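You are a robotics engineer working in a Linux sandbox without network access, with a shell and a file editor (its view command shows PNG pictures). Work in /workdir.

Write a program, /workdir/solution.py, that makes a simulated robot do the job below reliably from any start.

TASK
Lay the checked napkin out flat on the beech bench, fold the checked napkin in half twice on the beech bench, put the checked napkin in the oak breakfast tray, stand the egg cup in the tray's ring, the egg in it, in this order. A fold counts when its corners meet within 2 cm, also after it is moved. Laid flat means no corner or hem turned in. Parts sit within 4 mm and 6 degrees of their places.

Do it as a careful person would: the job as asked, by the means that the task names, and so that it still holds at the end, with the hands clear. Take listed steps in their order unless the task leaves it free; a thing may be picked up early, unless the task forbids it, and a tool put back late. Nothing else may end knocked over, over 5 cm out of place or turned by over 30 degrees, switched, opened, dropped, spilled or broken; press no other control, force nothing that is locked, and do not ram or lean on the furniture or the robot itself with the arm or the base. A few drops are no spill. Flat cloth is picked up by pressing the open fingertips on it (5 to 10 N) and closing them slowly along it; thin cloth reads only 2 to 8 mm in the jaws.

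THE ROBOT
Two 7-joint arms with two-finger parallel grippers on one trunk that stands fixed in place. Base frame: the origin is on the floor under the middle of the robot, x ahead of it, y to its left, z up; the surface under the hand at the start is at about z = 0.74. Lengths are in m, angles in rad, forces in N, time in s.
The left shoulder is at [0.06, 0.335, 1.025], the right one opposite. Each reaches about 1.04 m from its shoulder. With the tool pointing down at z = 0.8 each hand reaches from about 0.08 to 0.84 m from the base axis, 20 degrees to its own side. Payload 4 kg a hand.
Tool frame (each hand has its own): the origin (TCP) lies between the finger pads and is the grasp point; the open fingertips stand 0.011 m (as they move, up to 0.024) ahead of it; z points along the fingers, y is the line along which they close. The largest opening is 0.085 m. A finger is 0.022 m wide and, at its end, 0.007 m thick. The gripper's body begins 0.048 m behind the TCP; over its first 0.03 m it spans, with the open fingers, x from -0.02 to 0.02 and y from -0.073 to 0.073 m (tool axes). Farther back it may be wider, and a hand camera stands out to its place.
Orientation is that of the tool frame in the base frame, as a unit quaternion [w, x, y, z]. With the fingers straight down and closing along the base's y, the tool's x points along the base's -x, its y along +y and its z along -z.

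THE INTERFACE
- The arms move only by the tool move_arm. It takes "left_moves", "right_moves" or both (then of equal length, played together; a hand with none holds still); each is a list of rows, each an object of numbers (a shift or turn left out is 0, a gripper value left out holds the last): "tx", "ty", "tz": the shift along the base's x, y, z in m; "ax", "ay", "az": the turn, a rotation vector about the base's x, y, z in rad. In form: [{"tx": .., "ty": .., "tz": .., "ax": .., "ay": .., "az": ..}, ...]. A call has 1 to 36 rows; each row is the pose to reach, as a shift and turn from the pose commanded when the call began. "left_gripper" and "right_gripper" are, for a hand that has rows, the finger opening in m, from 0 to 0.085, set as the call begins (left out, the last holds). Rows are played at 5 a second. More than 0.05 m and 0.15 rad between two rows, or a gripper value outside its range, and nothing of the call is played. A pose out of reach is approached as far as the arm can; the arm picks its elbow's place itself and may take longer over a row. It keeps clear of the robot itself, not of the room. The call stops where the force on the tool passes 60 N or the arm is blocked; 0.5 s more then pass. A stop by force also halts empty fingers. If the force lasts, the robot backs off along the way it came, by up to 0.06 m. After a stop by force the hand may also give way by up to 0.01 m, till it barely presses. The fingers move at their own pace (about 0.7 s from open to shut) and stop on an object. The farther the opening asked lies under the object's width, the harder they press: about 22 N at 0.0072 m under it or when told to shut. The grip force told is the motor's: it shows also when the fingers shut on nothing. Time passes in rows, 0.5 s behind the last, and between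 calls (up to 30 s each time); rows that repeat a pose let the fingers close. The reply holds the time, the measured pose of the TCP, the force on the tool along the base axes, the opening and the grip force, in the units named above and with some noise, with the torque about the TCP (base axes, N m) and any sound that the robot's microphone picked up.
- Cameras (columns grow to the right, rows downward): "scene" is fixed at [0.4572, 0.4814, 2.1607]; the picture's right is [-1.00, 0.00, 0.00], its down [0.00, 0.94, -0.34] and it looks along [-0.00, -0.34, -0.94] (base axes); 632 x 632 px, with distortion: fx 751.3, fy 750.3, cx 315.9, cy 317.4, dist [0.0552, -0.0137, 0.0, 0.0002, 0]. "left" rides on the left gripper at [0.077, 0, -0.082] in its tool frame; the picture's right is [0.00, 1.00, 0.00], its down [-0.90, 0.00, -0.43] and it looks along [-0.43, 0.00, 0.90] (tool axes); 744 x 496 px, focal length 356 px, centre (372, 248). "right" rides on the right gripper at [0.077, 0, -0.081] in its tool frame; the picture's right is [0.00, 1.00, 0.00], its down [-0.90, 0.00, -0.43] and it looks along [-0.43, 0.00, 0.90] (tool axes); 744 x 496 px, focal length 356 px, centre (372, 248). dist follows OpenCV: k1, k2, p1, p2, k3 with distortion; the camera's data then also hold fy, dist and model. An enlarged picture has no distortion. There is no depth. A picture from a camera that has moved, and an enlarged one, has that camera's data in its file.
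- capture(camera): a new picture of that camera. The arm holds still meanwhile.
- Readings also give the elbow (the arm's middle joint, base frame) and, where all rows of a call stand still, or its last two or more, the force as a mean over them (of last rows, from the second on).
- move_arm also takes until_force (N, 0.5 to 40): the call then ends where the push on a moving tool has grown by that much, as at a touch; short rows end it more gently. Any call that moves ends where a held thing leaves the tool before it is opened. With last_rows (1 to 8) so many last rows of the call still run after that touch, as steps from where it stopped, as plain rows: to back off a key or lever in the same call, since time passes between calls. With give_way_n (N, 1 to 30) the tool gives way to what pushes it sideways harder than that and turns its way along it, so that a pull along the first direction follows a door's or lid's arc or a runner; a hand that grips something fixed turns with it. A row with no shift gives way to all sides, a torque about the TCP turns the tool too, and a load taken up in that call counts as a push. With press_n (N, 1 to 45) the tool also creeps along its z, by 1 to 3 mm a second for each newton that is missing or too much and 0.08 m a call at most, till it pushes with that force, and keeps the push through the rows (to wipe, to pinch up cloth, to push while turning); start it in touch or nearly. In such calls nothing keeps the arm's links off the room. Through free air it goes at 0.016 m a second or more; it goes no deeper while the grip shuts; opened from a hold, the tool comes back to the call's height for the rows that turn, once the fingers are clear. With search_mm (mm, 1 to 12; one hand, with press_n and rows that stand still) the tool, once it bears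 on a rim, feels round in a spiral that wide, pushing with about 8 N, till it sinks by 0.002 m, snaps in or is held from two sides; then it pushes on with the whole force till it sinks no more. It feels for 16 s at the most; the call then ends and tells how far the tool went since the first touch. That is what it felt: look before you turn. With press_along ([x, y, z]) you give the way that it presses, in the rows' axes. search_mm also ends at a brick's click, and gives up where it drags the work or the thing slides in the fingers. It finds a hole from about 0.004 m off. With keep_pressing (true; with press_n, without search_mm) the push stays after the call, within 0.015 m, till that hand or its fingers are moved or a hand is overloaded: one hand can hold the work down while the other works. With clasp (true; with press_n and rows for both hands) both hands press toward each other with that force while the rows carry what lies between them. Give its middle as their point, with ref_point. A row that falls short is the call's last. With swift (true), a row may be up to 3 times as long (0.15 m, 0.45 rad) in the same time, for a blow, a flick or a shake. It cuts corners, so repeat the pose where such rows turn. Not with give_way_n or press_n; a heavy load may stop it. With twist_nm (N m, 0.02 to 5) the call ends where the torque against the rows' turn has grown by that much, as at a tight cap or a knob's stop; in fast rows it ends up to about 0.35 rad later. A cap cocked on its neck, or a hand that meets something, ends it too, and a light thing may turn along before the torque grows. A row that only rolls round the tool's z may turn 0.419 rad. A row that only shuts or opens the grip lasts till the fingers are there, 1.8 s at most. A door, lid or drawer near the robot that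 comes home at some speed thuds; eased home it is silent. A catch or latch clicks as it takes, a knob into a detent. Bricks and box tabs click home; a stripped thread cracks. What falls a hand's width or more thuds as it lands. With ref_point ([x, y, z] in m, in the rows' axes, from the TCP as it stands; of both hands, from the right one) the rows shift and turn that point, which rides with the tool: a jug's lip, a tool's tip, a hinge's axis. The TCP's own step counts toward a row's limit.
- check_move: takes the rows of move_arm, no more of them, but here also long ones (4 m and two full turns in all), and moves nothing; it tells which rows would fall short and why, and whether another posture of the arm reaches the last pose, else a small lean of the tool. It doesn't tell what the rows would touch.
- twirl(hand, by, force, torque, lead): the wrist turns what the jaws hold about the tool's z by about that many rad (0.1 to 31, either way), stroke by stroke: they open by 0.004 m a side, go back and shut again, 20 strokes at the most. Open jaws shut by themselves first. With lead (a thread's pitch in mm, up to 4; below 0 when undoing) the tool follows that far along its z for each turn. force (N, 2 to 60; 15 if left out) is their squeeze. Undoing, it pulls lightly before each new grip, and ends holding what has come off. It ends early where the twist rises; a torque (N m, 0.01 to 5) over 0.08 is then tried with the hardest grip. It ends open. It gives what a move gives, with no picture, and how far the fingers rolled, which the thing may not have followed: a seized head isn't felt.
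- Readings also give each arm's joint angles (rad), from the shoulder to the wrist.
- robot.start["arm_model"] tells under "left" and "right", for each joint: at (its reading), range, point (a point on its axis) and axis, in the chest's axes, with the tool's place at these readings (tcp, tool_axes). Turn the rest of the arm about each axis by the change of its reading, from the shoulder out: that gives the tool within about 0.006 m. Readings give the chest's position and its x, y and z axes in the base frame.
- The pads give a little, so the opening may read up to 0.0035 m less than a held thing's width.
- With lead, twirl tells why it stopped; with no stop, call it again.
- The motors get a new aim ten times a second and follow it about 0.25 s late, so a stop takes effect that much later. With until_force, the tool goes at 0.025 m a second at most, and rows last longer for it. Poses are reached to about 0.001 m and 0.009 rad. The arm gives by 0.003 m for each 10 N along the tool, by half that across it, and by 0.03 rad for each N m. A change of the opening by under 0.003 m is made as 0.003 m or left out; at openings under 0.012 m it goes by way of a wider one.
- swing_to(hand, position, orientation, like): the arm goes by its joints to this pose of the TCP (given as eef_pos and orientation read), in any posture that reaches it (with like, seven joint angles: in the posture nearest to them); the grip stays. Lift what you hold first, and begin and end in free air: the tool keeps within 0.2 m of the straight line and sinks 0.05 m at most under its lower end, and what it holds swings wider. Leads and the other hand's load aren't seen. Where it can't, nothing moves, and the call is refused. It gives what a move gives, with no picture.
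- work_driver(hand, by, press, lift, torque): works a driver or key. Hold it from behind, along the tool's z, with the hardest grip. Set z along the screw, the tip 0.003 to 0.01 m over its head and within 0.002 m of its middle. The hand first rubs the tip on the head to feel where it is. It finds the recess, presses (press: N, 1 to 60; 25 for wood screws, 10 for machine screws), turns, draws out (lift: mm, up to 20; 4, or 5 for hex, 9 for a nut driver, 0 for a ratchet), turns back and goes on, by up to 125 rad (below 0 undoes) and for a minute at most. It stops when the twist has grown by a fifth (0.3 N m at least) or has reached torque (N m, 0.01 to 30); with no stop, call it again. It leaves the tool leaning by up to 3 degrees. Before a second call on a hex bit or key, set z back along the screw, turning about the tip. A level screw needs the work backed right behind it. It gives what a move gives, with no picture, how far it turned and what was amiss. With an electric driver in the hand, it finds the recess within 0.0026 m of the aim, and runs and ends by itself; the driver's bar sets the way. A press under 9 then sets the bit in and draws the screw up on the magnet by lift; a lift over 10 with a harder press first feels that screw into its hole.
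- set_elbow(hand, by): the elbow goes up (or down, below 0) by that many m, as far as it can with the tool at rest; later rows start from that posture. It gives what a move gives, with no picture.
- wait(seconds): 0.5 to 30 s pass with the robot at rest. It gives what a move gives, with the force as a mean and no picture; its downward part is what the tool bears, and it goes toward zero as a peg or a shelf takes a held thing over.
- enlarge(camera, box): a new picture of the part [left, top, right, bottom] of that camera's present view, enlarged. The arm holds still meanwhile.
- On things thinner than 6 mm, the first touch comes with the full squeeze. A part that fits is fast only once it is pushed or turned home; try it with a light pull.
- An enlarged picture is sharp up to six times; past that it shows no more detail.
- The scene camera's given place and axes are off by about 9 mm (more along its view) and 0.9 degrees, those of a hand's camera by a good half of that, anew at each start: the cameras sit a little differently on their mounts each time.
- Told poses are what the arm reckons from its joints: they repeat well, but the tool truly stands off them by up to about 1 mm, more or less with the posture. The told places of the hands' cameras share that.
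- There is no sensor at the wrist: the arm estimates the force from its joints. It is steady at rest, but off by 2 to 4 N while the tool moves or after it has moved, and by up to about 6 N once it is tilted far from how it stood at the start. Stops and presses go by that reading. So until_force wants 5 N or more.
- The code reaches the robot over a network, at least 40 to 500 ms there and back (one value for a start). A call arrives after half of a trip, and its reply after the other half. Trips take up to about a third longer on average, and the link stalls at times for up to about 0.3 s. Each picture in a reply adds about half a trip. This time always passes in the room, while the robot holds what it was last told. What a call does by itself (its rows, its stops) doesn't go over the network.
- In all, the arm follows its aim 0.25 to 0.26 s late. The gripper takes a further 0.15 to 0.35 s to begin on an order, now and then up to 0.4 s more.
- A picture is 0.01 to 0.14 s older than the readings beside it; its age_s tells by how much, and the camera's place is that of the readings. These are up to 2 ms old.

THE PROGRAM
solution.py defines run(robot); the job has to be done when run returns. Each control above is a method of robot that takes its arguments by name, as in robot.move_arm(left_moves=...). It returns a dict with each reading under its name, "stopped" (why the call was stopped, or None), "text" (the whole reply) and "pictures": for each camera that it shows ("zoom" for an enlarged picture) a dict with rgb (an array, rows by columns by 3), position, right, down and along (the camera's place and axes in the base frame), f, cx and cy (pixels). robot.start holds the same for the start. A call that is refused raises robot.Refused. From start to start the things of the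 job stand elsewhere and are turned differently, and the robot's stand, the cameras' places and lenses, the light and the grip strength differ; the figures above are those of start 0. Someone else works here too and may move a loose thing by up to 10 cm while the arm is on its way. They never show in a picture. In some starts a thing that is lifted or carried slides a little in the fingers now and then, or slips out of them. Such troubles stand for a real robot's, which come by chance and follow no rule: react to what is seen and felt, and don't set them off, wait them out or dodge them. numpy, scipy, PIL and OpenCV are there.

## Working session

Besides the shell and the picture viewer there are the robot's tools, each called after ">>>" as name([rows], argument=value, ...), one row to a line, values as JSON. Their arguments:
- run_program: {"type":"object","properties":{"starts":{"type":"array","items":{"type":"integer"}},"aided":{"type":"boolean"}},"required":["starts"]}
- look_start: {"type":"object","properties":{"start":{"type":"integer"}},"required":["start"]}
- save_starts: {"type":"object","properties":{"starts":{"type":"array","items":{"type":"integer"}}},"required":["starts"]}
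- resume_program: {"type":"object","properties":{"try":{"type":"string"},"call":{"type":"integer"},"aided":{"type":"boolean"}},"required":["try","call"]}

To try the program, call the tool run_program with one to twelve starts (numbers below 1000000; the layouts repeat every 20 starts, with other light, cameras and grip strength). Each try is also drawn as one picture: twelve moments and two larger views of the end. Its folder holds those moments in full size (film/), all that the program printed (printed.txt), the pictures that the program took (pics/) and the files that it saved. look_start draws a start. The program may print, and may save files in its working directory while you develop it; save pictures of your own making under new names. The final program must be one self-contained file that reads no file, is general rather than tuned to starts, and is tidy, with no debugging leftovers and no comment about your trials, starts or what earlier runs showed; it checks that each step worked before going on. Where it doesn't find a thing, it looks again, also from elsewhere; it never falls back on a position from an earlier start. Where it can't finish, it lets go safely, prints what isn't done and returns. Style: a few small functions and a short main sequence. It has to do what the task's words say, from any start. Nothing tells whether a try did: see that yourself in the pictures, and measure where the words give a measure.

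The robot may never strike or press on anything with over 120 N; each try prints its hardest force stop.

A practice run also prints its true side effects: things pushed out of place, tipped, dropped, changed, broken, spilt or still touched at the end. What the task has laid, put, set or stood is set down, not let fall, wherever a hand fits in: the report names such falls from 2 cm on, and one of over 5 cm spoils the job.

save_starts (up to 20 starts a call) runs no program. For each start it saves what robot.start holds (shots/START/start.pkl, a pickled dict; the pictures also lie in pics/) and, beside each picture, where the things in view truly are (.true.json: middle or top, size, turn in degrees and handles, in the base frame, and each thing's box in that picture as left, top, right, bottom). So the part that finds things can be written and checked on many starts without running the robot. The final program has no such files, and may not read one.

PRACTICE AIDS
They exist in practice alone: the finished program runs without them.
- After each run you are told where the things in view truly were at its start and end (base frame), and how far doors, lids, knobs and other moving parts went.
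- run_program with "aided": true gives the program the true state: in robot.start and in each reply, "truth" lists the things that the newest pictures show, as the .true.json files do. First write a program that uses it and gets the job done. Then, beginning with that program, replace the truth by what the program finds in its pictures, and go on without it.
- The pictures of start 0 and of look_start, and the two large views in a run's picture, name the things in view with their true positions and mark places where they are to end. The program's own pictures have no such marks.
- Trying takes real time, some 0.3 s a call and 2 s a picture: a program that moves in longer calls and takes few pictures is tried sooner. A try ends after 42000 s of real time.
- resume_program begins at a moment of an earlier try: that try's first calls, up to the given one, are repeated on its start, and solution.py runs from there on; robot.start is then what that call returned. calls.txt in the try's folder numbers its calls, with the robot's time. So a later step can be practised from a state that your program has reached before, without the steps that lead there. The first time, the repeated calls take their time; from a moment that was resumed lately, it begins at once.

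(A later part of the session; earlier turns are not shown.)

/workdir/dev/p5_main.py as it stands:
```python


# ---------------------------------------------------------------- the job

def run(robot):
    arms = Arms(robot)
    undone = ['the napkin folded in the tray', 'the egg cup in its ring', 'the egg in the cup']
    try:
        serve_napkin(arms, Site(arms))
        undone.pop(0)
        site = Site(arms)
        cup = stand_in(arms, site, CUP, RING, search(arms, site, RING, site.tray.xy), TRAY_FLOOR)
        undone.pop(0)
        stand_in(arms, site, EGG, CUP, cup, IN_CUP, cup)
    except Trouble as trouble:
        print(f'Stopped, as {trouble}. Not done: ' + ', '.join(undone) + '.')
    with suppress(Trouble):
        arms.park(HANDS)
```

>>> run_program(starts=[199,189,192,194,187,188,190,191,193,195,196,198], aided=true)

```text
start 199: the program ran to its end; ended at 589 s after 268 calls; force stops 0; side effects: none; picture: runs/254_start199/film.png
truly, at the start (base frame, m): checked napkin middle [0.681, -0.225, 0.757], its own corners [[0.708, -0.175, 0.74], [0.768, -0.28, 0.754], [0.668, -0.316, 0.741], [0.555, -0.125, 0.742]], 30% lying open; beech bench top [0.685, 0.29, 0.74], turned -90.0 degrees; oak breakfast tray top [0.543, 0.47, 0.746], turned -90.0 degrees; egg cup middle [0.37, -0.221, 0.771], turned 134.0 degrees; boiled egg middle [0.414, -0.144, 0.777], turned 1.0 degrees; egg board middle [0.415, -0.189, 0.752], turned 1.0 degrees; oak breakfast tray middle [0.505, 0.47, 0.751], turned -90.0 degrees
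truly, at the end (base frame, m): checked napkin middle [0.543, 0.47, 0.748], its own corners [[0.455, 0.379, 0.756], [0.455, 0.379, 0.749], [0.458, 0.377, 0.748], [0.461, 0.378, 0.747]], 26% lying open; beech bench top [0.685, 0.29, 0.74], turned -90.0 degrees; oak breakfast tray top [0.543, 0.47, 0.746], turned -90.0 degrees; egg cup middle [0.387, 0.526, 0.767], turned -135.0 degrees; boiled egg middle [0.387, 0.526, 0.794], turned 83.0 degrees; oak breakfast tray middle [0.505, 0.47, 0.751], turned -90.0 degrees; egg board middle [0.415, -0.189, 0.752], turned 0.0 degrees
~r [7] t=14 seen 0.31    corner
[33] t=80 seen 0.60    hem
[49] t=116 seen 0.88 m0.43 [371 371 324 334] h-0.95 | 0.87 [370 364 304 287] 0.763    smooth
[56] t=135 seen 0.89 m0.72 [367 374 329 346] h-0.97 | 0.87 [374 361 337 285] 0.762    smooth
[63] t=154 seen 0.89 m0.83 [366 374 327 347] h-0.96 | 0.88 [373 362 340 281] 0.763    hem
[79] t=191 seen 0.91 m0.15 [372 339 364 368] h0.13 | 0.89 [367 369 357 309] 0.76    smooth
[86] t=208 seen 0.92 m0.47 [368 342 369 370] h0.44 | 0.91 [365 371 364 311] 0.761    smooth
[93] t=226 seen 0.91 m0.44 [360 342 368 368] h0.48 | 0.91 [358 369 365 314] 0.76    hem
[109] t=264 seen 0.90 m0.24 [372 310 367 368] h-0.94 | 0.89 [369 370 367 278] 0.759    smooth
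[118] t=285 seen 0.94 m0.45 [366 342 374 372] h-0.96 | 0.93 [363 373 371 311] 0.757    smooth
[127] t=306 seen 0.93 m0.47 [364 343 369 374] h-0.98 | 0.92 [362 375 366 313] 0.759    turn
[140] t=336 seen 0.77    hem
[156] t=373 seen 0.93 m0.38 [358 367 376 358] h0.31 | 0.92 [374 360 353 356] 0.76    smooth
[163] t=390 seen 1.00 m0.90 [376 374 373 374] h0.88 | 0.99 [369 374 372 371] 0.748 extent [187 299] 1.01
[183] t=430 FOLD1 [5, 10]
jut 15
pred -5
lap 10
[199] t=466 seen 0.25 extent [193 192] 0.96
~l [216] t=497 seen 0.25 extent [194 191] 0.96
[216] t=497 TRAY [11]
match 0.71

start 189: the program ran to its end; ended at 753 s after 293 calls; force stops 0; side effects: egg cup is still touched; picture: runs/254_start189/film.png
truly, at the start (base frame, m): checked napkin middle [0.645, -0.366, 0.758], its own corners [[0.687, -0.33, 0.741], [0.738, -0.405, 0.743], [0.624, -0.445, 0.74], [0.543, -0.239, 0.741]], 31% lying open; beech bench top [0.635, 0.09, 0.74], turned -90.0 degrees; oak breakfast tray top [0.493, 0.27, 0.746], turned -90.0 degrees; egg cup middle [0.345, -0.441, 0.771], turned 4.0 degrees; boiled egg middle [0.344, -0.361, 0.777], turned -2.0 degrees; oak breakfast tray middle [0.455, 0.27, 0.751], turned -90.0 degrees; egg board middle [0.343, -0.406, 0.752], turned -2.0 degrees
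truly, at the end (base frame, m): checked napkin middle [0.495, 0.269, 0.749], its own corners [[0.406, 0.177, 0.747], [0.408, 0.179, 0.747], [0.413, 0.175, 0.756], [0.41, 0.175, 0.748]], 26% lying open; beech bench top [0.635, 0.09, 0.74], turned -90.0 degrees; oak breakfast tray top [0.493, 0.269, 0.746], turned -90.0 degrees; egg cup middle [0.336, 0.322, 0.768], turned 83.0 degrees; boiled egg middle [0.344, -0.361, 0.777], turned -2.0 degrees; oak breakfast tray middle [0.455, 0.269, 0.751], turned -90.0 degrees
~l [7] t=17 seen 0.31    corner
[33] t=98 seen 0.49    corner
[59] t=168 seen 0.62    hem
[75] t=209 seen 0.91 m0.66 [373 351 369 346] h-0.98 | 0.91 [358 342 367 314] 0.76    smooth
[84] t=232 seen 0.97 m0.09 [370 371 374 353] h-0.99 | 0.96 [361 361 366 336] 0.76    smooth
[93] t=254 seen 0.98 m0.80 [373 373 375 361] h-0.99 | 0.97 [366 363 369 343] 0.756    hem
[109] t=295 seen 0.99 m0.17 [368 376 376 365] h0.86 | 0.98 [358 366 365 356] 0.753    smooth
[116] t=313 seen 1.00 m0.32 [373 374 377 366] h0.88 | 0.99 [353 365 369 362] 0.753    ear
[125] t=337 seen 1.00 m0.23 [373 374 377 365] h0.91 | 0.99 [355 365 369 361] 0.753    ear
[134] t=362 seen 1.00 m0.28 [373 375 377 366] h0.91 | 0.99 [355 365 369 361] 0.753    turn
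[147] t=394 seen 0.83    ear
[156] t=422 seen 0.84    hem
[172] t=463 seen 0.92 m0.42 [375 373 344 336] h-0.94 | 0.91 [372 372 342 333] 0.771    smooth
[179] t=482 seen 0.93 m0.10 [372 373 381 343] h-0.92 | 0.92 [369 374 374 334] 0.762    hem
[195] t=523 seen 0.95 m0.23 [374 372 377 346] h-0.97 | 0.95 [370 373 372 341] 0.765    hem
[211] t=564 seen 0.99 m0.88 [366 374 374 369] h0.23 | 0.98 [363 377 370 363] 0.749    smooth
[218] t=581 seen 1.00 m0.87 [377 374 373 375] h0.88 | 1.0 [373 377 370 369] 0.749 extent [189 304] 0.98
[238] t=627 FOLD1 [5, 14]
jut 13
pred 9
lap 10
~l [255] t=672 seen 0.25 extent [192 188] 0.98
~r [272] t=707 seen 0.25 extent [190 193] 0.96
[272] t=707 TRAY [12]
END time limit

start 192: the program ran to its end; ended at 409 s after 171 calls; force stops 0; side effects: none; picture: runs/254_start192/film.png
truly, at the start (base frame, m): checked napkin middle [0.633, -0.38, 0.761], its own corners [[0.654, -0.327, 0.74], [0.739, -0.393, 0.741], [0.658, -0.468, 0.747], [0.494, -0.309, 0.741]], 23% lying open; beech bench top [0.635, 0.14, 0.74], turned -90.0 degrees; oak breakfast tray top [0.493, 0.32, 0.746], turned -90.0 degrees; egg cup middle [0.331, -0.393, 0.771], turned 78.0 degrees; boiled egg middle [0.352, -0.294, 0.777], turned 6.0 degrees; egg board middle [0.357, -0.338, 0.752], turned 6.0 degrees; oak breakfast tray middle [0.455, 0.32, 0.751], turned -90.0 degrees
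truly, at the end (base frame, m): checked napkin middle [0.496, 0.32, 0.748], its own corners [[0.414, 0.222, 0.747], [0.413, 0.219, 0.748], [0.416, 0.216, 0.75], [0.413, 0.241, 0.75]], 26% lying open; beech bench top [0.635, 0.14, 0.74], turned -90.0 degrees; oak breakfast tray top [0.493, 0.318, 0.746], turned -90.0 degrees; egg cup middle [0.337, 0.373, 0.767], turned 100.0 degrees; boiled egg middle [0.337, 0.374, 0.794], turned 82.0 degrees; egg board middle [0.356, -0.338, 0.752], turned 6.0 degrees; oak breakfast tray middle [0.455, 0.318, 0.751], turned -90.0 degrees
[6] t=13 seen 0.23    corner
[32] t=89 seen 0.67    hem
[48] t=129 seen 0.93 m0.43 [355 361 375 366] h-0.86 | 0.92 [362 353 361 374] 0.765    hem
[64] t=172 seen 0.99 m0.72 [371 375 372 374] h0.71 | 0.97 [370 373 367 372] 0.748 ~r extent [189 306] 0.99
[85] t=223 FOLD1 [4, 16]
jut 12
pred -9
lap 12
~l [102] t=265 seen 0.26 extent [188 194] 0.98
[118] t=297 seen 0.26 extent [191 193] 0.99
[118] t=297 TRAY [25]
match 0.67
~r

start 194: the program ran to its end; ended at 352 s after 171 calls; force stops 0; side effects: none; picture: runs/254_start194/film.png
truly, at the start (base frame, m): checked napkin middle [0.579, -0.349, 0.758], its own corners [[0.608, -0.276, 0.745], [0.68, -0.346, 0.743], [0.608, -0.473, 0.741], [0.411, -0.302, 0.741]], 30% lying open; beech bench top [0.585, 0.19, 0.74], turned -90.0 degrees; oak breakfast tray top [0.443, 0.37, 0.746], turned -90.0 degrees; egg cup middle [0.299, -0.333, 0.771], turned -8.0 degrees; boiled egg middle [0.312, -0.244, 0.777], turned -8.0 degrees; egg board middle [0.305, -0.288, 0.752], turned -8.0 degrees; oak breakfast tray middle [0.405, 0.37, 0.751], turned -90.0 degrees
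truly, at the end (base frame, m): checked napkin middle [0.445, 0.364, 0.748], its own corners [[0.362, 0.276, 0.748], [0.357, 0.273, 0.749], [0.359, 0.274, 0.754], [0.36, 0.273, 0.747]], 26% lying open; beech bench top [0.585, 0.19, 0.74], turned -90.0 degrees; oak breakfast tray top [0.443, 0.367, 0.746], turned -90.0 degrees; egg cup middle [0.286, 0.42, 0.767], turned -4.0 degrees; boiled egg middle [0.286, 0.42, 0.794], turned 20.0 degrees; oak breakfast tray middle [0.405, 0.366, 0.751], turned -90.0 degrees; egg board middle [0.305, -0.288, 0.752], turned -8.0 degrees
[6] t=12 seen 0.30    corner
[32] t=76 seen 0.56    hem
[48] t=111 seen 0.94 m0.46 [364 363 372 311] h-0.75 | 0.93 [363 362 314 370] 0.766    hem
[64] t=147 seen 0.99 m0.83 [369 364 376 364] h0.74 | 0.98 [365 366 361 372] 0.752 ~l extent [189 302] 0.98
[85] t=192 FOLD1 [5, 13]
jut 6
  [91] MOVED oak breakfast tray [0.405, 0.37, 0.751] [0.405, 0.366, 0.751] 0
pred 0
lap 6
~l [102] t=228 seen 0.25 extent [187 189] 1.0
~l [119] t=262 seen 0.25 extent [188 189] 0.98
[119] t=262 TRAY [7]
match 0.68

start 187: the program ran to its end; ended at 754 s after 297 calls; force stops 0; side effects: napkin is still touched; picture: runs/254_start187/film.png
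truly, at the start (base frame, m): checked napkin middle [0.586, -0.203, 0.758], its own corners [[0.624, -0.159, 0.741], [0.69, -0.226, 0.741], [0.589, -0.291, 0.74], [0.45, -0.105, 0.741]], 28% lying open; beech bench top [0.585, 0.24, 0.74], turned -90.0 degrees; oak breakfast tray top [0.443, 0.42, 0.746], turned -90.0 degrees; egg cup middle [0.288, -0.276, 0.771], turned 8.0 degrees; boiled egg middle [0.275, -0.187, 0.777], turned 8.0 degrees; oak breakfast tray middle [0.405, 0.42, 0.751], turned -90.0 degrees; egg board middle [0.282, -0.232, 0.752], turned 8.0 degrees
truly, at the end (base frame, m): checked napkin middle [0.249, 0.135, 0.882], its own corners [[0.249, 0.331, 0.808], [0.235, -0.04, 0.785], [0.263, -0.044, 0.783], [0.255, 0.322, 0.808]], 7% lying open; beech bench top [0.585, 0.24, 0.74], turned -90.0 degrees; oak breakfast tray top [0.443, 0.42, 0.746], turned -90.0 degrees; egg cup middle [0.288, -0.276, 0.771], turned 8.0 degrees; boiled egg middle [0.275, -0.187, 0.777], turned 8.0 degrees; egg board middle [0.282, -0.232, 0.752], turned 8.0 degrees; oak breakfast tray middle [0.405, 0.42, 0.751], turned -90.0 degrees
~l ~r [8] t=23 seen 0.28    corner
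[34] t=84 seen 0.57    corner
[72] t=196 seen 0.54    corner
spreading the napkin: a pinch took no cloth
[88] t=223 seen 0.53    corner
[126] t=331 seen 0.36   [158] ['pinch', 'lift', 'go'] stopped in row 3 (left hand): the held thing left the tool; the comman []
   corner
spreading the napkin: stopped in row 3 (left hand): the held thing left the tool; the commanded pose is now the measured one
[166] t=434 seen 0.41    corner
[204] t=547 seen 0.53    hem
[220] t=583 seen 0.85    hem
[236] t=620 seen 0.90 m0.69 [340 365 365 368] h-0.81 | 0.89 [366 335 340 363] 0.759    smooth
[243] t=636 seen 0.92 m0.65 [347 375 363 371] h-0.65 | 0.91 [356 340 348 372] 0.756    smooth
[250] t=652 seen 0.92 m0.22 [345 375 359 373] h-0.22 | 0.91 [349 342 345 372] 0.757    hem
[266] t=689 seen 0.98 m0.26 [371 346 370 372] h0.55 | 0.97 [369 351 340 368] 0.755    smooth
[273] t=706 seen 1.00 m0.19 [376 349 370 372] h0.75 | 0.99 [370 353 342 369] 0.75    ear
[282] t=728 seen 1.00 m0.88 [372 372 369 375] h0.86 | 1.0 [373 370 371 369] 0.747 END time limit

start 188: the program ran to its end; ended at 407 s after 179 calls; force stops 0; side effects: none; picture: runs/254_start188/film.png
truly, at the start (base frame, m): checked napkin middle [0.577, -0.285, 0.756], its own corners [[0.608, -0.243, 0.741], [0.689, -0.318, 0.741], [0.556, -0.353, 0.741], [0.442, -0.19, 0.741]], 31% lying open; beech bench top [0.585, 0.19, 0.74], turned -90.0 degrees; oak breakfast tray top [0.443, 0.37, 0.746], turned -90.0 degrees; egg cup middle [0.281, -0.337, 0.771], turned -2.0 degrees; boiled egg middle [0.285, -0.248, 0.777], turned -2.0 degrees; oak breakfast tray middle [0.405, 0.37, 0.751], turned -90.0 degrees; egg board middle [0.283, -0.292, 0.752], turned -2.0 degrees
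truly, at the end (base frame, m): checked napkin middle [0.443, 0.366, 0.748], its own corners [[0.358, 0.275, 0.748], [0.355, 0.271, 0.749], [0.36, 0.28, 0.76], [0.358, 0.274, 0.747]], 26% lying open; beech bench top [0.585, 0.19, 0.74], turned -90.0 degrees; oak breakfast tray top [0.443, 0.368, 0.746], turned -90.0 degrees; egg cup middle [0.287, 0.423, 0.767], turned 5.0 degrees; boiled egg middle [0.287, 0.422, 0.794], turned 40.0 degrees; oak breakfast tray middle [0.405, 0.368, 0.751], turned -90.0 degrees; egg board middle [0.283, -0.292, 0.752], turned -2.0 degrees
[6] t=13 seen 0.31    corner
spreading the napkin: a pinch took no cloth
[22] t=45 seen 0.33    corner
[48] t=110 seen 0.61    hem
[64] t=148 seen 0.98 m0.88 [377 367 374 357] h0.78 | 0.97 [368 374 352 369] 0.754    smooth
[71] t=166 seen 1.00 m0.91 [374 371 377 374] h0.90 | 1.0 [374 370 370 374] 0.75 ~l extent [189 302] 0.98
[92] t=216 FOLD1 [2, 11]
jut 14
pred 2
lap 5
~l [109] t=257 seen 0.25 extent [186 187] 1.01
~r ~l [127] t=302 seen 0.25 extent [189 190] 0.98
[127] t=302 TRAY [15]

start 190: the program ran to its end; ended at 496 s after 225 calls; force stops 0; side effects: none; picture: runs/254_start190/film.png
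truly, at the start (base frame, m): checked napkin middle [0.693, -0.319, 0.762], its own corners [[0.745, -0.259, 0.745], [0.805, -0.333, 0.743], [0.679, -0.414, 0.741], [0.536, -0.248, 0.741]], 26% lying open; beech bench top [0.685, 0.19, 0.74], turned -90.0 degrees; oak breakfast tray top [0.543, 0.37, 0.746], turned -90.0 degrees; egg cup middle [0.381, -0.31, 0.771], turned 113.0 degrees; boiled egg middle [0.396, -0.23, 0.777], turned 7.0 degrees; oak breakfast tray middle [0.505, 0.37, 0.751], turned -90.0 degrees; egg board middle [0.401, -0.275, 0.752], turned 7.0 degrees
truly, at the end (base frame, m): checked napkin middle [0.543, 0.367, 0.748], its own corners [[0.453, 0.279, 0.753], [0.453, 0.282, 0.748], [0.452, 0.281, 0.747], [0.45, 0.281, 0.753]], 26% lying open; beech bench top [0.685, 0.19, 0.74], turned -90.0 degrees; oak breakfast tray top [0.543, 0.37, 0.746], turned -90.0 degrees; egg cup middle [0.387, 0.423, 0.767], turned -170.0 degrees; boiled egg middle [0.387, 0.423, 0.794], turned 82.0 degrees; oak breakfast tray middle [0.505, 0.37, 0.751], turned -90.0 degrees; egg board middle [0.401, -0.275, 0.752], turned 7.0 degrees
~l [7] t=14 seen 0.27    corner
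spreading the napkin: a pinch took no cloth
[25] t=47 seen 0.29    corner
[63] t=162 seen 0.58    hem
[79] t=200 seen 0.84    hem
[95] t=239 seen 0.99 | 0.97 [373 320 337 374] 0.754    ear
[104] t=262 seen 0.99 | 0.97 [374 317 327 374] 0.751    hem
[120] t=300 seen 1.01 m0.92 [376 373 373 375] h0.92 | 0.99 [375 374 375 374] 0.745 extent [190 302] 0.99
[140] t=338 FOLD1 [2, 4]
jut 15
pred -2
lap 6
~l [157] t=375 seen 0.25 extent [191 191] 0.97
[173] t=404 seen 0.25 extent [192 192] 0.96
[173] t=404 TRAY [6]

start 191: the program ran to its end; ended at 446 s after 209 calls; force stops 0; side effects: none; picture: runs/254_start191/film.png
truly, at the start (base frame, m): checked napkin middle [0.641, -0.427, 0.76], its own corners [[0.67, -0.37, 0.741], [0.747, -0.454, 0.744], [0.675, -0.529, 0.741], [0.521, -0.322, 0.741]], 27% lying open; beech bench top [0.635, 0.09, 0.74], turned -90.0 degrees; oak breakfast tray top [0.493, 0.27, 0.746], turned -90.0 degrees; egg cup middle [0.316, -0.439, 0.771], turned -135.0 degrees; boiled egg middle [0.358, -0.34, 0.777], turned 4.0 degrees; egg board middle [0.361, -0.385, 0.752], turned 4.0 degrees; oak breakfast tray middle [0.455, 0.27, 0.751], turned -90.0 degrees
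truly, at the end (base frame, m): checked napkin middle [0.488, 0.267, 0.748], its own corners [[0.401, 0.178, 0.747], [0.399, 0.174, 0.748], [0.399, 0.176, 0.749], [0.402, 0.176, 0.747]], 25% lying open; beech bench top [0.635, 0.09, 0.74], turned -90.0 degrees; oak breakfast tray top [0.493, 0.268, 0.746], turned -90.0 degrees; egg cup middle [0.336, 0.323, 0.767], turned -74.0 degrees; boiled egg middle [0.336, 0.323, 0.794], turned 71.0 degrees; egg board middle [0.362, -0.383, 0.752], turned 4.0 degrees; oak breakfast tray middle [0.455, 0.268, 0.751], turned -90.0 degrees
~r ~l [8] t=24 seen 0.26   [16] ['pinch', 'lift', 'go'] stopped in row 3 (right hand): the held thing left the tool; the comma []
   corner
spreading the napkin: stopped in row 3 (right hand): the held thing left the tool; the commanded pose is now the measured one
[26] t=59 seen 0.28    corner
[64] t=172 seen 0.64    hem
[80] t=208 seen 0.91 m0.45 [356 366 362 342] h-0.99 | 0.9 [367 356 305 359] 0.767    hem
[96] t=242 seen 0.99 m0.37 [368 372 376 373] h0.68 | 0.97 [374 366 372 375] 0.752    smooth
[103] t=257 seen 1.00 m0.90 [375 375 376 374] h0.92 | 1.0 [376 372 373 374] 0.749 extent [189 305] 0.98
[123] t=296 FOLD1 [4, 9]
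jut 9
pred -1
lap 5
[139] t=327 seen 0.25 extent [188 189] 1.0
~r [156] t=358 seen 0.26 extent [186 188] 1.02
[156] t=358 TRAY [5]
~r

start 193: the program ran to its end; ended at 329 s after 161 calls; force stops 0; side effects: none; picture: runs/254_start193/film.png
truly, at the start (base frame, m): checked napkin middle [0.675, -0.354, 0.757], its own corners [[0.703, -0.318, 0.741], [0.77, -0.377, 0.744], [0.679, -0.435, 0.741], [0.551, -0.238, 0.741]], 30% lying open; beech bench top [0.685, 0.14, 0.74], turned -90.0 degrees; oak breakfast tray top [0.543, 0.32, 0.746], turned -90.0 degrees; egg cup middle [0.404, -0.397, 0.771], turned -87.0 degrees; boiled egg middle [0.401, -0.319, 0.777], turned -2.0 degrees; egg board middle [0.399, -0.364, 0.752], turned -2.0 degrees; oak breakfast tray middle [0.505, 0.32, 0.751], turned -90.0 degrees
truly, at the end (base frame, m): checked napkin middle [0.536, 0.317, 0.748], its own corners [[0.449, 0.227, 0.747], [0.449, 0.221, 0.748], [0.451, 0.224, 0.75], [0.45, 0.225, 0.747]], 26% lying open; beech bench top [0.685, 0.14, 0.74], turned -90.0 degrees; oak breakfast tray top [0.543, 0.32, 0.746], turned -90.0 degrees; egg cup middle [0.388, 0.375, 0.767], turned -39.0 degrees; boiled egg middle [0.387, 0.375, 0.794], turned 68.0 degrees; egg board middle [0.398, -0.364, 0.752], turned -2.0 degrees; oak breakfast tray middle [0.505, 0.32, 0.751], turned -90.0 degrees
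~l [7] t=14 seen 0.30    corner
[33] t=85 seen 0.59    hem
[49] t=120 seen 0.97 m0.32 [358 369 377 362] h-0.92 | 0.97 [369 361 359 376] 0.76    smooth
[56] t=136 seen 1.00 m0.66 [377 373 371 371] h0.79 | 0.99 [372 373 371 374] 0.746 extent [190 304] 0.98
[76] t=174 FOLD1 [1, 9]
jut 15
pred 5
lap 10
[92] t=207 seen 0.25 extent [189 187] 1.01
[108] t=236 seen 0.25 extent [188 192] 0.98
[108] t=236 TRAY [6]
~r

start 195: the program ran to its end; ended at 755 s after 277 calls; force stops 0; side effects: none; picture: runs/254_start195/film.png
truly, at the start (base frame, m): checked napkin middle [0.567, -0.25, 0.759], its own corners [[0.603, -0.198, 0.741], [0.666, -0.286, 0.742], [0.574, -0.322, 0.742], [0.423, -0.172, 0.741]], 27% lying open; beech bench top [0.585, 0.24, 0.74], turned -90.0 degrees; oak breakfast tray top [0.443, 0.42, 0.746], turned -90.0 degrees; egg cup middle [0.279, -0.292, 0.771], turned 57.0 degrees; boiled egg middle [0.301, -0.194, 0.777], turned 2.0 degrees; egg board middle [0.303, -0.239, 0.752], turned 2.0 degrees; oak breakfast tray middle [0.405, 0.42, 0.751], turned -90.0 degrees
truly, at the end (base frame, m): checked napkin middle [0.51, 0.076, 0.743], its own corners [[0.69, 0.27, 0.742], [0.68, -0.046, 0.741], [0.332, -0.113, 0.741], [0.333, 0.23, 0.741]], 92% lying open; beech bench top [0.585, 0.24, 0.74], turned -90.0 degrees; oak breakfast tray top [0.443, 0.42, 0.746], turned -90.0 degrees; egg cup middle [0.279, -0.292, 0.771], turned 57.0 degrees; boiled egg middle [0.301, -0.194, 0.777], turned 2.0 degrees; oak breakfast tray middle [0.405, 0.42, 0.751], turned -90.0 degrees; egg board middle [0.303, -0.239, 0.752], turned 2.0 degrees
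[6] t=12 seen 0.27    corner
[44] t=124 seen 0.47    corner
[84] t=233 seen 0.23    corner
spreading the napkin: the napkin slipped
[111] t=308 seen 0.26    corner
[151] t=419 seen 0.49    corner
[189] t=535 seen 0.61    hem
spreading the napkin: a pinch took no cloth
[204] t=565 seen 0.61    corner
[242] t=670 seen 0.54    hem
[258] t=705 seen 0.91 | 0.9 [332 369 361 308] 0.764    hem
~l ~r [276] t=750 seen 0.94 m0.43 [355 374 348 362] h-0.48 | 0.92 [359 316 354 343] 0.761    hem
END time limit

start 196: the program ran to its end; ended at 517 s after 224 calls; force stops 0; side effects: none; picture: runs/254_start196/film.png
truly, at the start (base frame, m): checked napkin middle [0.656, -0.257, 0.759], its own corners [[0.701, -0.223, 0.741], [0.742, -0.324, 0.744], [0.633, -0.336, 0.741], [0.548, -0.121, 0.741]], 28% lying open; beech bench top [0.685, 0.19, 0.74], turned -90.0 degrees; oak breakfast tray top [0.543, 0.37, 0.746], turned -90.0 degrees; egg cup middle [0.401, -0.342, 0.771], turned 19.0 degrees; boiled egg middle [0.383, -0.265, 0.777], turned 9.0 degrees; egg board middle [0.39, -0.31, 0.752], turned 9.0 degrees; oak breakfast tray middle [0.505, 0.37, 0.751], turned -90.0 degrees
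truly, at the end (base frame, m): checked napkin middle [0.548, 0.372, 0.749], its own corners [[0.462, 0.282, 0.756], [0.464, 0.279, 0.747], [0.465, 0.284, 0.748], [0.46, 0.278, 0.75]], 26% lying open; beech bench top [0.685, 0.19, 0.74], turned -90.0 degrees; oak breakfast tray top [0.543, 0.37, 0.746], turned -90.0 degrees; egg cup middle [0.388, 0.427, 0.767], turned 68.0 degrees; boiled egg middle [0.388, 0.427, 0.794], turned 87.0 degrees; oak breakfast tray middle [0.505, 0.37, 0.751], turned -90.0 degrees; egg board middle [0.391, -0.309, 0.752], turned 9.0 degrees
[6] t=12 seen 0.28    corner
spreading the napkin: a pinch took no cloth
[46] t=131 seen 0.37    corner
[72] t=202 seen 0.61    hem
[88] t=239 seen 0.88 | 0.87 [289 358 366 322] 0.761    hem
[104] t=276 seen 0.91 | 0.9 [298 368 373 327] 0.763    hem
[120] t=315 seen 0.98 m0.83 [374 376 371 377] h0.84 | 0.97 [372 365 372 369] 0.752 extent [189 299] 1.0
[140] t=356 FOLD1 [4, 25]
jut 15
pred 8
lap 14
[156] t=391 seen 0.25 extent [192 192] 0.96
[172] t=421 seen 0.25 extent [193 190] 0.97
[172] t=421 TRAY [10]
match 0.68

start 198: the program ran to its end; ended at 752 s after 297 calls; force stops 0; side effects: none; picture: runs/254_start198/film.png
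truly, at the start (base frame, m): checked napkin middle [0.62, -0.394, 0.759], its own corners [[0.667, -0.35, 0.74], [0.69, -0.464, 0.741], [0.603, -0.498, 0.741], [0.535, -0.265, 0.741]], 27% lying open; beech bench top [0.635, 0.09, 0.74], turned -90.0 degrees; oak breakfast tray top [0.493, 0.27, 0.746], turned -90.0 degrees; egg cup middle [0.317, -0.421, 0.771], turned 179.0 degrees; boiled egg middle [0.342, -0.343, 0.777], turned 7.0 degrees; oak breakfast tray middle [0.455, 0.27, 0.751], turned -90.0 degrees; egg board middle [0.347, -0.387, 0.752], turned 7.0 degrees
truly, at the end (base frame, m): checked napkin middle [0.507, -0.072, 0.742], its own corners [[0.693, 0.116, 0.744], [0.693, -0.258, 0.748], [0.322, -0.256, 0.742], [0.324, 0.113, 0.741]], 97% lying open; beech bench top [0.635, 0.09, 0.74], turned -90.0 degrees; oak breakfast tray top [0.493, 0.27, 0.746], turned -90.0 degrees; egg cup middle [0.317, -0.421, 0.771], turned 179.0 degrees; boiled egg middle [0.342, -0.343, 0.777], turned 7.0 degrees; egg board middle [0.347, -0.387, 0.752], turned 7.0 degrees; oak breakfast tray middle [0.455, 0.27, 0.751], turned -90.0 degrees
~r ~l [8] t=23 seen 0.27    corner
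[46] t=135 seen 0.63    corner
[84] t=248 seen 0.52   [98] ['unpinch', 'lift', 'go'] stopped in row 3 (left hand): the held thing left the tool; the comman []
   hem
spreading the napkin: stopped in row 3 (left hand): the held thing left the tool; the commanded pose is now the measured one
[106] t=294 seen 0.89 m0.51 [331 340 363 372] h-0.94 | 0.89 [360 348 291 308] 0.769    hem
[122] t=332 seen 0.98 m0.05 [340 359 377 377] h-0.86 | 0.96 [372 351 312 360] 0.762    smooth
[129] t=349 seen 0.99 m0.41 [357 371 375 369] h0.01 | 0.99 [370 359 332 365] 0.754    ear
[138] t=370 seen 1.00 m0.56 [357 374 377 376] h-0.01 | 1.0 [370 369 343 370] 0.754    ear
[147] t=393 seen 0.94 m0.47 [346 373 375 361] h0.23 | 0.93 [371 369 330 354] 0.754    turn
[160] t=423 seen 0.84    ear
[169] t=444 seen 0.84    ear
[178] t=466 seen 0.84    hem
[194] t=503 seen 0.99 m0.23 [367 371 353 372] h0.54 | 0.98 [369 354 345 368] 0.747    smooth
[201] t=521 seen 0.99 m0.36 [367 374 356 372] h0.37 | 0.99 [370 359 347 370] 0.75    ear
[210] t=543 seen 0.92 | 0.91 [372 328 312 370] 0.756    hem
[226] t=579 seen 0.97 m0.29 [374 376 348 367] h0.43 | 0.96 [370 352 344 366] 0.751    smooth
[233] t=597 seen 0.98 m0.02 [373 368 359 372] h0.86 | 0.96 [366 353 357 371] 0.749    ear
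[242] t=618 seen 0.98 m0.00 [372 370 359 372] h0.85 | 0.97 [366 356 358 371] 0.749    ear
~r [252] t=649 seen 0.98 m0.01 [371 373 359 372] h0.89 | 0.97 [367 357 358 371] 0.749    turn
[265] t=681 seen 0.85    ear
[274] t=702 seen 0.85   [288] ['unpinch', 'lift', 'go'] stopped in row 3 (left hand): the held thing left the tool; the comman []
   hem
spreading the napkin: stopped in row 3 (left hand): the held thing left the tool; the commanded pose is now the measured one
[296] t=748 seen 1.00 m0.82 [366 373 381 374] h0.49 | 0.97 [369 374 371 369] 0.749 END time limit
```

```bash
cd /workdir; ls; ls dev; wc -l dev/p*.py; cat dev/build.sh
```

```text
__pycache__
dev
pics
runs
shots
solution.py
start0
act1.py
build.sh
cal.py
crop.py
e1.py
e10.py
e11.py
e2.py
e3.py
e4.py
e5.py
e6.py
e7.py
e8.py
e9.py
ed.py
g.sh
ids.py
kin.py
last.sh
ld.py
lib0.py
lib1.py
lock
log.py
lp.py
m.py
mock.py
p1_v1.py
p1_v2.py
p1_vision.py
p2_arms.py
p3_fold.py
p3_fold_v1.py
p3_fold_v2.py
p3_fold_v3.py
p3_napkin.py
p3_old.py
p3_v2.py
p3_v3.py
p3_v4.py
p3_v5.py
p3_v6.py
p3_v7.py
p3_v8.py
p3_v9.py
p4_egg.py
p5_main.py
sn.py
sr.py
sv.py
t1.py
t10.py
t11.py
t12.py
t13.py
t14.py
t15.py
t16.py
t17.py
t18.py
t19.py
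t2.py
t20.py
t21.py
t22.py
t23.py
t24.py
t25.py
t26.py
t27.py
t28.py
t29.py
t3.py
t4.py
t5.py
t6.py
t7.py
t8.py
t9.py
tops.py
var.py
vis.py
x1.py
x10.py
x11.py
x12.py
x13.py
x14.py
x15.py
x16.py
x17.py
x18.py
x19.py
x2.py
x20.py
x21.py
x22.py
x23.py
x24.py
x25.py
x26.py
x27.py
x28.py
x29.py
x3.py
x30.py
x31.py
x32.py
x33.py
x34.py
x35.py
x36.py
x37.py
x38.py
x39.py
x4.py
x40.py
x41.py
x42.py
x43.py
x44.py
x45.py
x46.py
x47.py
x48.py
x49.py
x5.py
x50.py
x51.py
x52.py
x53.py
x54.py
x55.py
x56.py
x57.py
x6.py
x7.py
x8.py
x9.py
z2.py
zm.py
zz.py
   387 dev/p1_v1.py
   392 dev/p1_v2.py
   432 dev/p1_vision.py
   180 dev/p2_arms.py
   189 dev/p3_fold.py
   127 dev/p3_fold_v1.py
   162 dev/p3_fold_v2.py
   182 dev/p3_fold_v3.py
   372 dev/p3_napkin.py
   325 dev/p3_old.py
   343 dev/p3_v2.py
   451 dev/p3_v3.py
   384 dev/p3_v4.py
   420 dev/p3_v5.py
   318 dev/p3_v6.py
   366 dev/p3_v7.py
   386 dev/p3_v8.py
   373 dev/p3_v9.py
   141 dev/p4_egg.py
    18 dev/p5_main.py
  5948 total
#!/bin/bash
cd /workdir; cat dev/p1_vision.py dev/p2_arms.py dev/p3_napkin.py dev/p3_fold.py dev/p4_egg.py dev/p5_main.py dev/log.py dev/$1.py > solution.py; python3 -c "import solution"
```

```bash
cd /workdir; cat dev/p3_fold.py dev/p5_main.py
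```

```text
# ---------------------------------------------------------------- folding the napkin

GATHER = 0.039                  # opening of the jaws for the pinch that starts the first fold
JUT = 0.0195                    # how far the doubled napkin's end is carried past the inside of the tray's rim
TWO_LAYERS = 0.00175            # the jaws read more than this on two layers of the cloth
LAP = 0.007                     # how far the second fold is to lap over; lifting it by its crease takes that back
# The second fold: distance gone, swerve toward the free corner, height, and the lean and turn of the fingers.
# The swerve peels the end over from the held corner on, so that the free one is not left behind.
ROLL = [(0.017, 0.005, 0.046, 0.2, 0.1), (0.05, 0.018, 0.04, -0.3, 0.35), (0.09, 0.032, 0.03, -0.5, 0.55),
        (0.14, 0.03, 0.028, -0.5, 0.4), (0.2, 0.012, 0.03, -0.5, 0.12), (0.29, 0.003, 0.032, -0.3, 0)]
SLIP_OFF = [(0.008, 0.004), (0.022, 0.03), (0.022, 0.08)]


def fills(cloth, least, most):
    """Whether the napkin fills a rectangle whose sides lie between these sizes."""
    if cloth.area < 0.9 * np.prod(least):
        return False
    size = cloth.extent()
    print('extent', mm(size), round(cloth.area / size.prod(), 2))
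    return (size > least).all() and (size < most).all() and cloth.area > 0.92 * size.prod()


def edge_near(view, xy, inward):
    """The point of the outline that lies from xy along `inward`."""
    edge = view.edge[norm(view.edge - xy) < 0.032]
    if not len(edge):
        raise Trouble('an edge is not where it was')
    return xy + np.median((edge - xy) @ inward) * inward


def middle_spots(arms, site, cloth, edges):
    """Spots at two opposite edges, on the line between the stripes that halves them; the jaws shut along the edges."""
    spots, reds, ways = {}, {}, {h: along(b.xy - a.xy) for h, (a, b) in edges.items()}
    for hand, (a, b) in edges.items():
        way, middle = ways[hand], (a.xy + b.xy) / 2
        spots[hand] = spot(hand, middle + INSET * left_of(way), bearing(-left_of(way)), np.pi)
        reds[hand] = cloth.stripe_phase(middle, way) * way
        if not can_pinch(site, hand, spots[hand]):
            raise Trouble('the napkin lies out of reach')
    to_red = CHECK / 4 * np.sign((reds['left'] + reds['right']) @ way) * way
    spots = {h: moved(p, reds[h] - to_red) for h, p in spots.items()}
    for hand, view in close_look(arms, spots).items():
        way, inward = ways[hand], left_of(ways[hand])
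        xy = edge_near(view, spots[hand][:2], inward)
        spots[hand][:2] = xy + view.stripe_phase(xy + to_red, way) * way + INSET * inward
    return spots


def fold_once(arms, site, cloth):
    """Lift the flat napkin by the middles of two hems and lay it down doubled, one end just over the tray's rim."""
    near_left, near_right, far_right, far_left = cloth.four_tips()
    site.find_tray(arms)
    pinch(arms, middle_spots(arms, site, cloth, {'left': (far_left, near_left), 'right': (near_right, far_right)}), GATHER)
    drape(arms, site.in_tray(PLACE + 0.08, JUT - (TRAY[1] + NAPKIN) / 2), unit(site.tray.turn), HALVES, ledge=0.022)
    release(arms, HANDS)


def stroke_off(arms, opening, way, path):
    """Open the left hand a little and take it away along `way`, which lays down the edge that it held."""
    arms.still(['left'], 2, opening)
    arms.go({'left': [raised(moved(arms.aim['left'], on * way), up) for on, up in path]}, step=0.015)


def clamp_end(arms, p, way):
    """Put one finger of the left hand under the end that juts over the rim, and shut the other on it from above."""
    before = moved(p, -0.035 * way)
    arms.travel({'left': raised(before, 0.05), 'right': parked('right')}, 0.04)
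    for least in (TWO_LAYERS, TWO_LAYERS, TWO_LAYERS / 2):
        arms.go({'left': [before, before, p]}, step=0.015, rest=1)
        arms.go({'left': raised(p, 0.003)}, 0.0, rest=2)
        if arms.opening('left') > least:
            return
        arms.go({'left': [raised(p, 0.003), raised(before, 0.003)]}, 0.04, step=0.01)
        p = moved(p, 0.002 * way)
    raise Trouble('the end of the napkin is not in the jaws')


def see_strip(arms, site):
    """The part of the doubled napkin that lies flat beside the tray, if its hems lie on each other."""
    middle = site.in_tray(PLACE, -0.32)
    pic = arms.look_at(middle, 0.3, 'left')
    cv2.fillConvexPoly(pic['free'], project(pic, lifted(rectangle(TRAY + 0.1, site.tray), BENCH)).astype(np.int32), 0)
    cloth = see_napkin(pic, middle, 0.25, height=0.005)
    if cloth is None or not fills(cloth, (0.175, 0.27), (0.194, 0.325)):
        raise Trouble('the first fold is not true')
    return cloth


def roll_over(arms, rim, end, under):
    """Roll the held end from the rim to the other end, and on until its stripes lie over those seen `under` it."""
    way, heading = along(end - rim), arms.aim['left'][3]
    path = ROLL + [(norm(end - rim) - 0.02, 0.003, 0.028, -0.15, 0)]
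    arms.go({'left': [pose(rim + on * way + aside * left_of(way), height, heading + turn, lean * unit(bearing(way) + turn))
                      for on, aside, height, lean, turn in path]}, step=0.025, rest=1)
    xy = end - 0.1 * way
    shift = np.subtract(*(view.stripe_phase(xy, way, (0, 0.07)) for view in (near_view(arms, 'left', xy, 0.004), under)))
    print('pred', mm(wrap(shift - CHECK / 2, -0.004, CHECK)))
    arms.go({'left': moved(arms.aim['left'], max(0, LAP - wrap(shift - CHECK / 2, -0.002, CHECK)) * way)}, step=0.008)
    if not arms.holds('left'):
        raise Trouble('the napkin slipped')
    stroke_off(arms, 0.012, way, [(0.015, 0.002), (0.04, 0.006), (0.045, 0.05)])


def fold_again(arms, site, cloth):
    """Take the doubled napkin by the end on the rim and roll that end over, low down, onto the other one."""
    near_left, near_right, far_right, far_left = cloth.box()
    way = along(near_right + far_right - near_left - far_left)
    end = near_right + 0.035 * left_of(way)
    rim, watch = end + depth_in(TRAY, site.tray, end) * way, pose(end - (0.03, 0), 0.11)
    arms.travel({'left': pose(rim - (0.05, 0), 0.08), 'right': watch})
    jut, under = jut_past(arms.look('left'), rim, -way), near_view(arms, 'right', end - 0.04 * way)
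    end = edge_near(under, end, -way)
    print('jut', mm(jut))
    if not 0.001 < jut < 0.03:
        raise Trouble('the end of the napkin does not jut over the rim')
    clamp_end(arms, pose(rim + min(0.009, 0.021 - jut) * way, 0.029, bearing(left_of(way)), way), way)
    roll_over(arms, rim, end, under)
    arms.travel({'left': parked('left')})
    arms.travel({'right': watch})
    lap = (edge_near(near_view(arms, 'right', end), end, -way) - end) @ way
    print('lap', mm(lap))
    if lap > 0.017:
        crease(arms, see_square(arms, site, site.in_tray(PLACE, -0.39)))


def see_square(arms, site, guess):
    """The twice folded napkin on the bench, if it is a true square."""
    cloth = survey(arms, site, guess, 0.26, 0.008)
    if not fills(cloth, (0.175, 0.175), (0.2, 0.205)) or cloth.curled():
        raise Trouble('the second fold is not true')
    return cloth


def take_fold(arms, cloth):
    """Pinch the twice folded napkin by the middle of its last fold. Gives that spot, and the way out over the fold."""
    near_left, _, _, far_left = cloth.box()
    way = left_of(along(far_left - near_left))
    p = spot('left', (near_left + far_left) / 2, bearing(far_left - near_left))
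    p[:2] = edge_near(close_look(arms, {'left': p})['left'], p[:2], -way) - 0.01 * way
    pinch(arms, {'left': p}, 0.032, 0.012)
    return p, way


def crease(arms, cloth):
    """Pinch the last fold and let it go again, which draws back a half that laps over too far."""
    p, way = take_fold(arms, cloth)
    arms.go({'left': raised(p, 0.006)})
    stroke_off(arms, 0.016, way, SLIP_OFF)


def carry(arms, site, cloth):
    """Draw the twice folded napkin by its last fold over the rim into the tray."""
    (p, way), into = take_fold(arms, cloth), left_of(unit(site.tray.turn))
    end = pose(site.in_tray(PLACE, NAPKIN / 4 - 0.013), 0.016, site.tray.turn, -0.2 * into)
    arms.go({'left': [raised(moved(p, 0.03 * way), 0.044), raised(moved(end, -0.03 * into), 0.034), end]}, step=0.025)
    stroke_off(arms, 0.016, into, SLIP_OFF)


def put_in_tray(arms, site):
    """Carry the twice folded napkin into the tray, and see that it lies there as a true square."""
    guess = site.in_tray(PLACE, -0.39)
    for _ in range(3):
        cloth = see_square(arms, site, guess)
        site.tray, guess = locate(arms, 'tray', TRAY, 0.07, site.tray.xy, 'left', 0.32), cloth.centre
        try:
            carry(arms, site, cloth)
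            break
        except Trouble as trouble:
            print('carrying the napkin:', trouble)
            arms.park(HANDS)
    cloth = survey(arms, site, site.in_tray(PLACE, 0), 0.26, 0.014)
    true = fills(cloth, (0.175, 0.175), (0.198, 0.198)) and cloth.extent().sum() < 0.39
    if not true or norm(cloth.centre - site.in_tray(PLACE, 0)) > 0.03:
        raise Trouble('the napkin does not lie folded in the tray')


def serve_napkin(arms, site):
    """Lay the napkin flat, fold it twice and put it in the tray; after a mishap, begin again."""
    for _ in range(5):
        try:
            fold_once(arms, site, lay_flat(arms, site))
            fold_again(arms, site, see_strip(arms, site))
            return put_in_tray(arms, site)
        except Trouble as trouble:
            print('folding the napkin:', trouble)
            set_down(arms, site)
    raise Trouble('the napkin would not fold true')


# ---------------------------------------------------------------- the job

def run(robot):
    arms = Arms(robot)
    undone = ['the napkin folded in the tray', 'the egg cup in its ring', 'the egg in the cup']
    try:
        serve_napkin(arms, Site(arms))
        undone.pop(0)
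        site = Site(arms)
        cup = stand_in(arms, site, CUP, RING, search(arms, site, RING, site.tray.xy), TRAY_FLOOR)
        undone.pop(0)
        stand_in(arms, site, EGG, CUP, cup, IN_CUP, cup)
    except Trouble as trouble:
        print(f'Stopped, as {trouble}. Not done: ' + ', '.join(undone) + '.')
    with suppress(Trouble):
        arms.park(HANDS)
```

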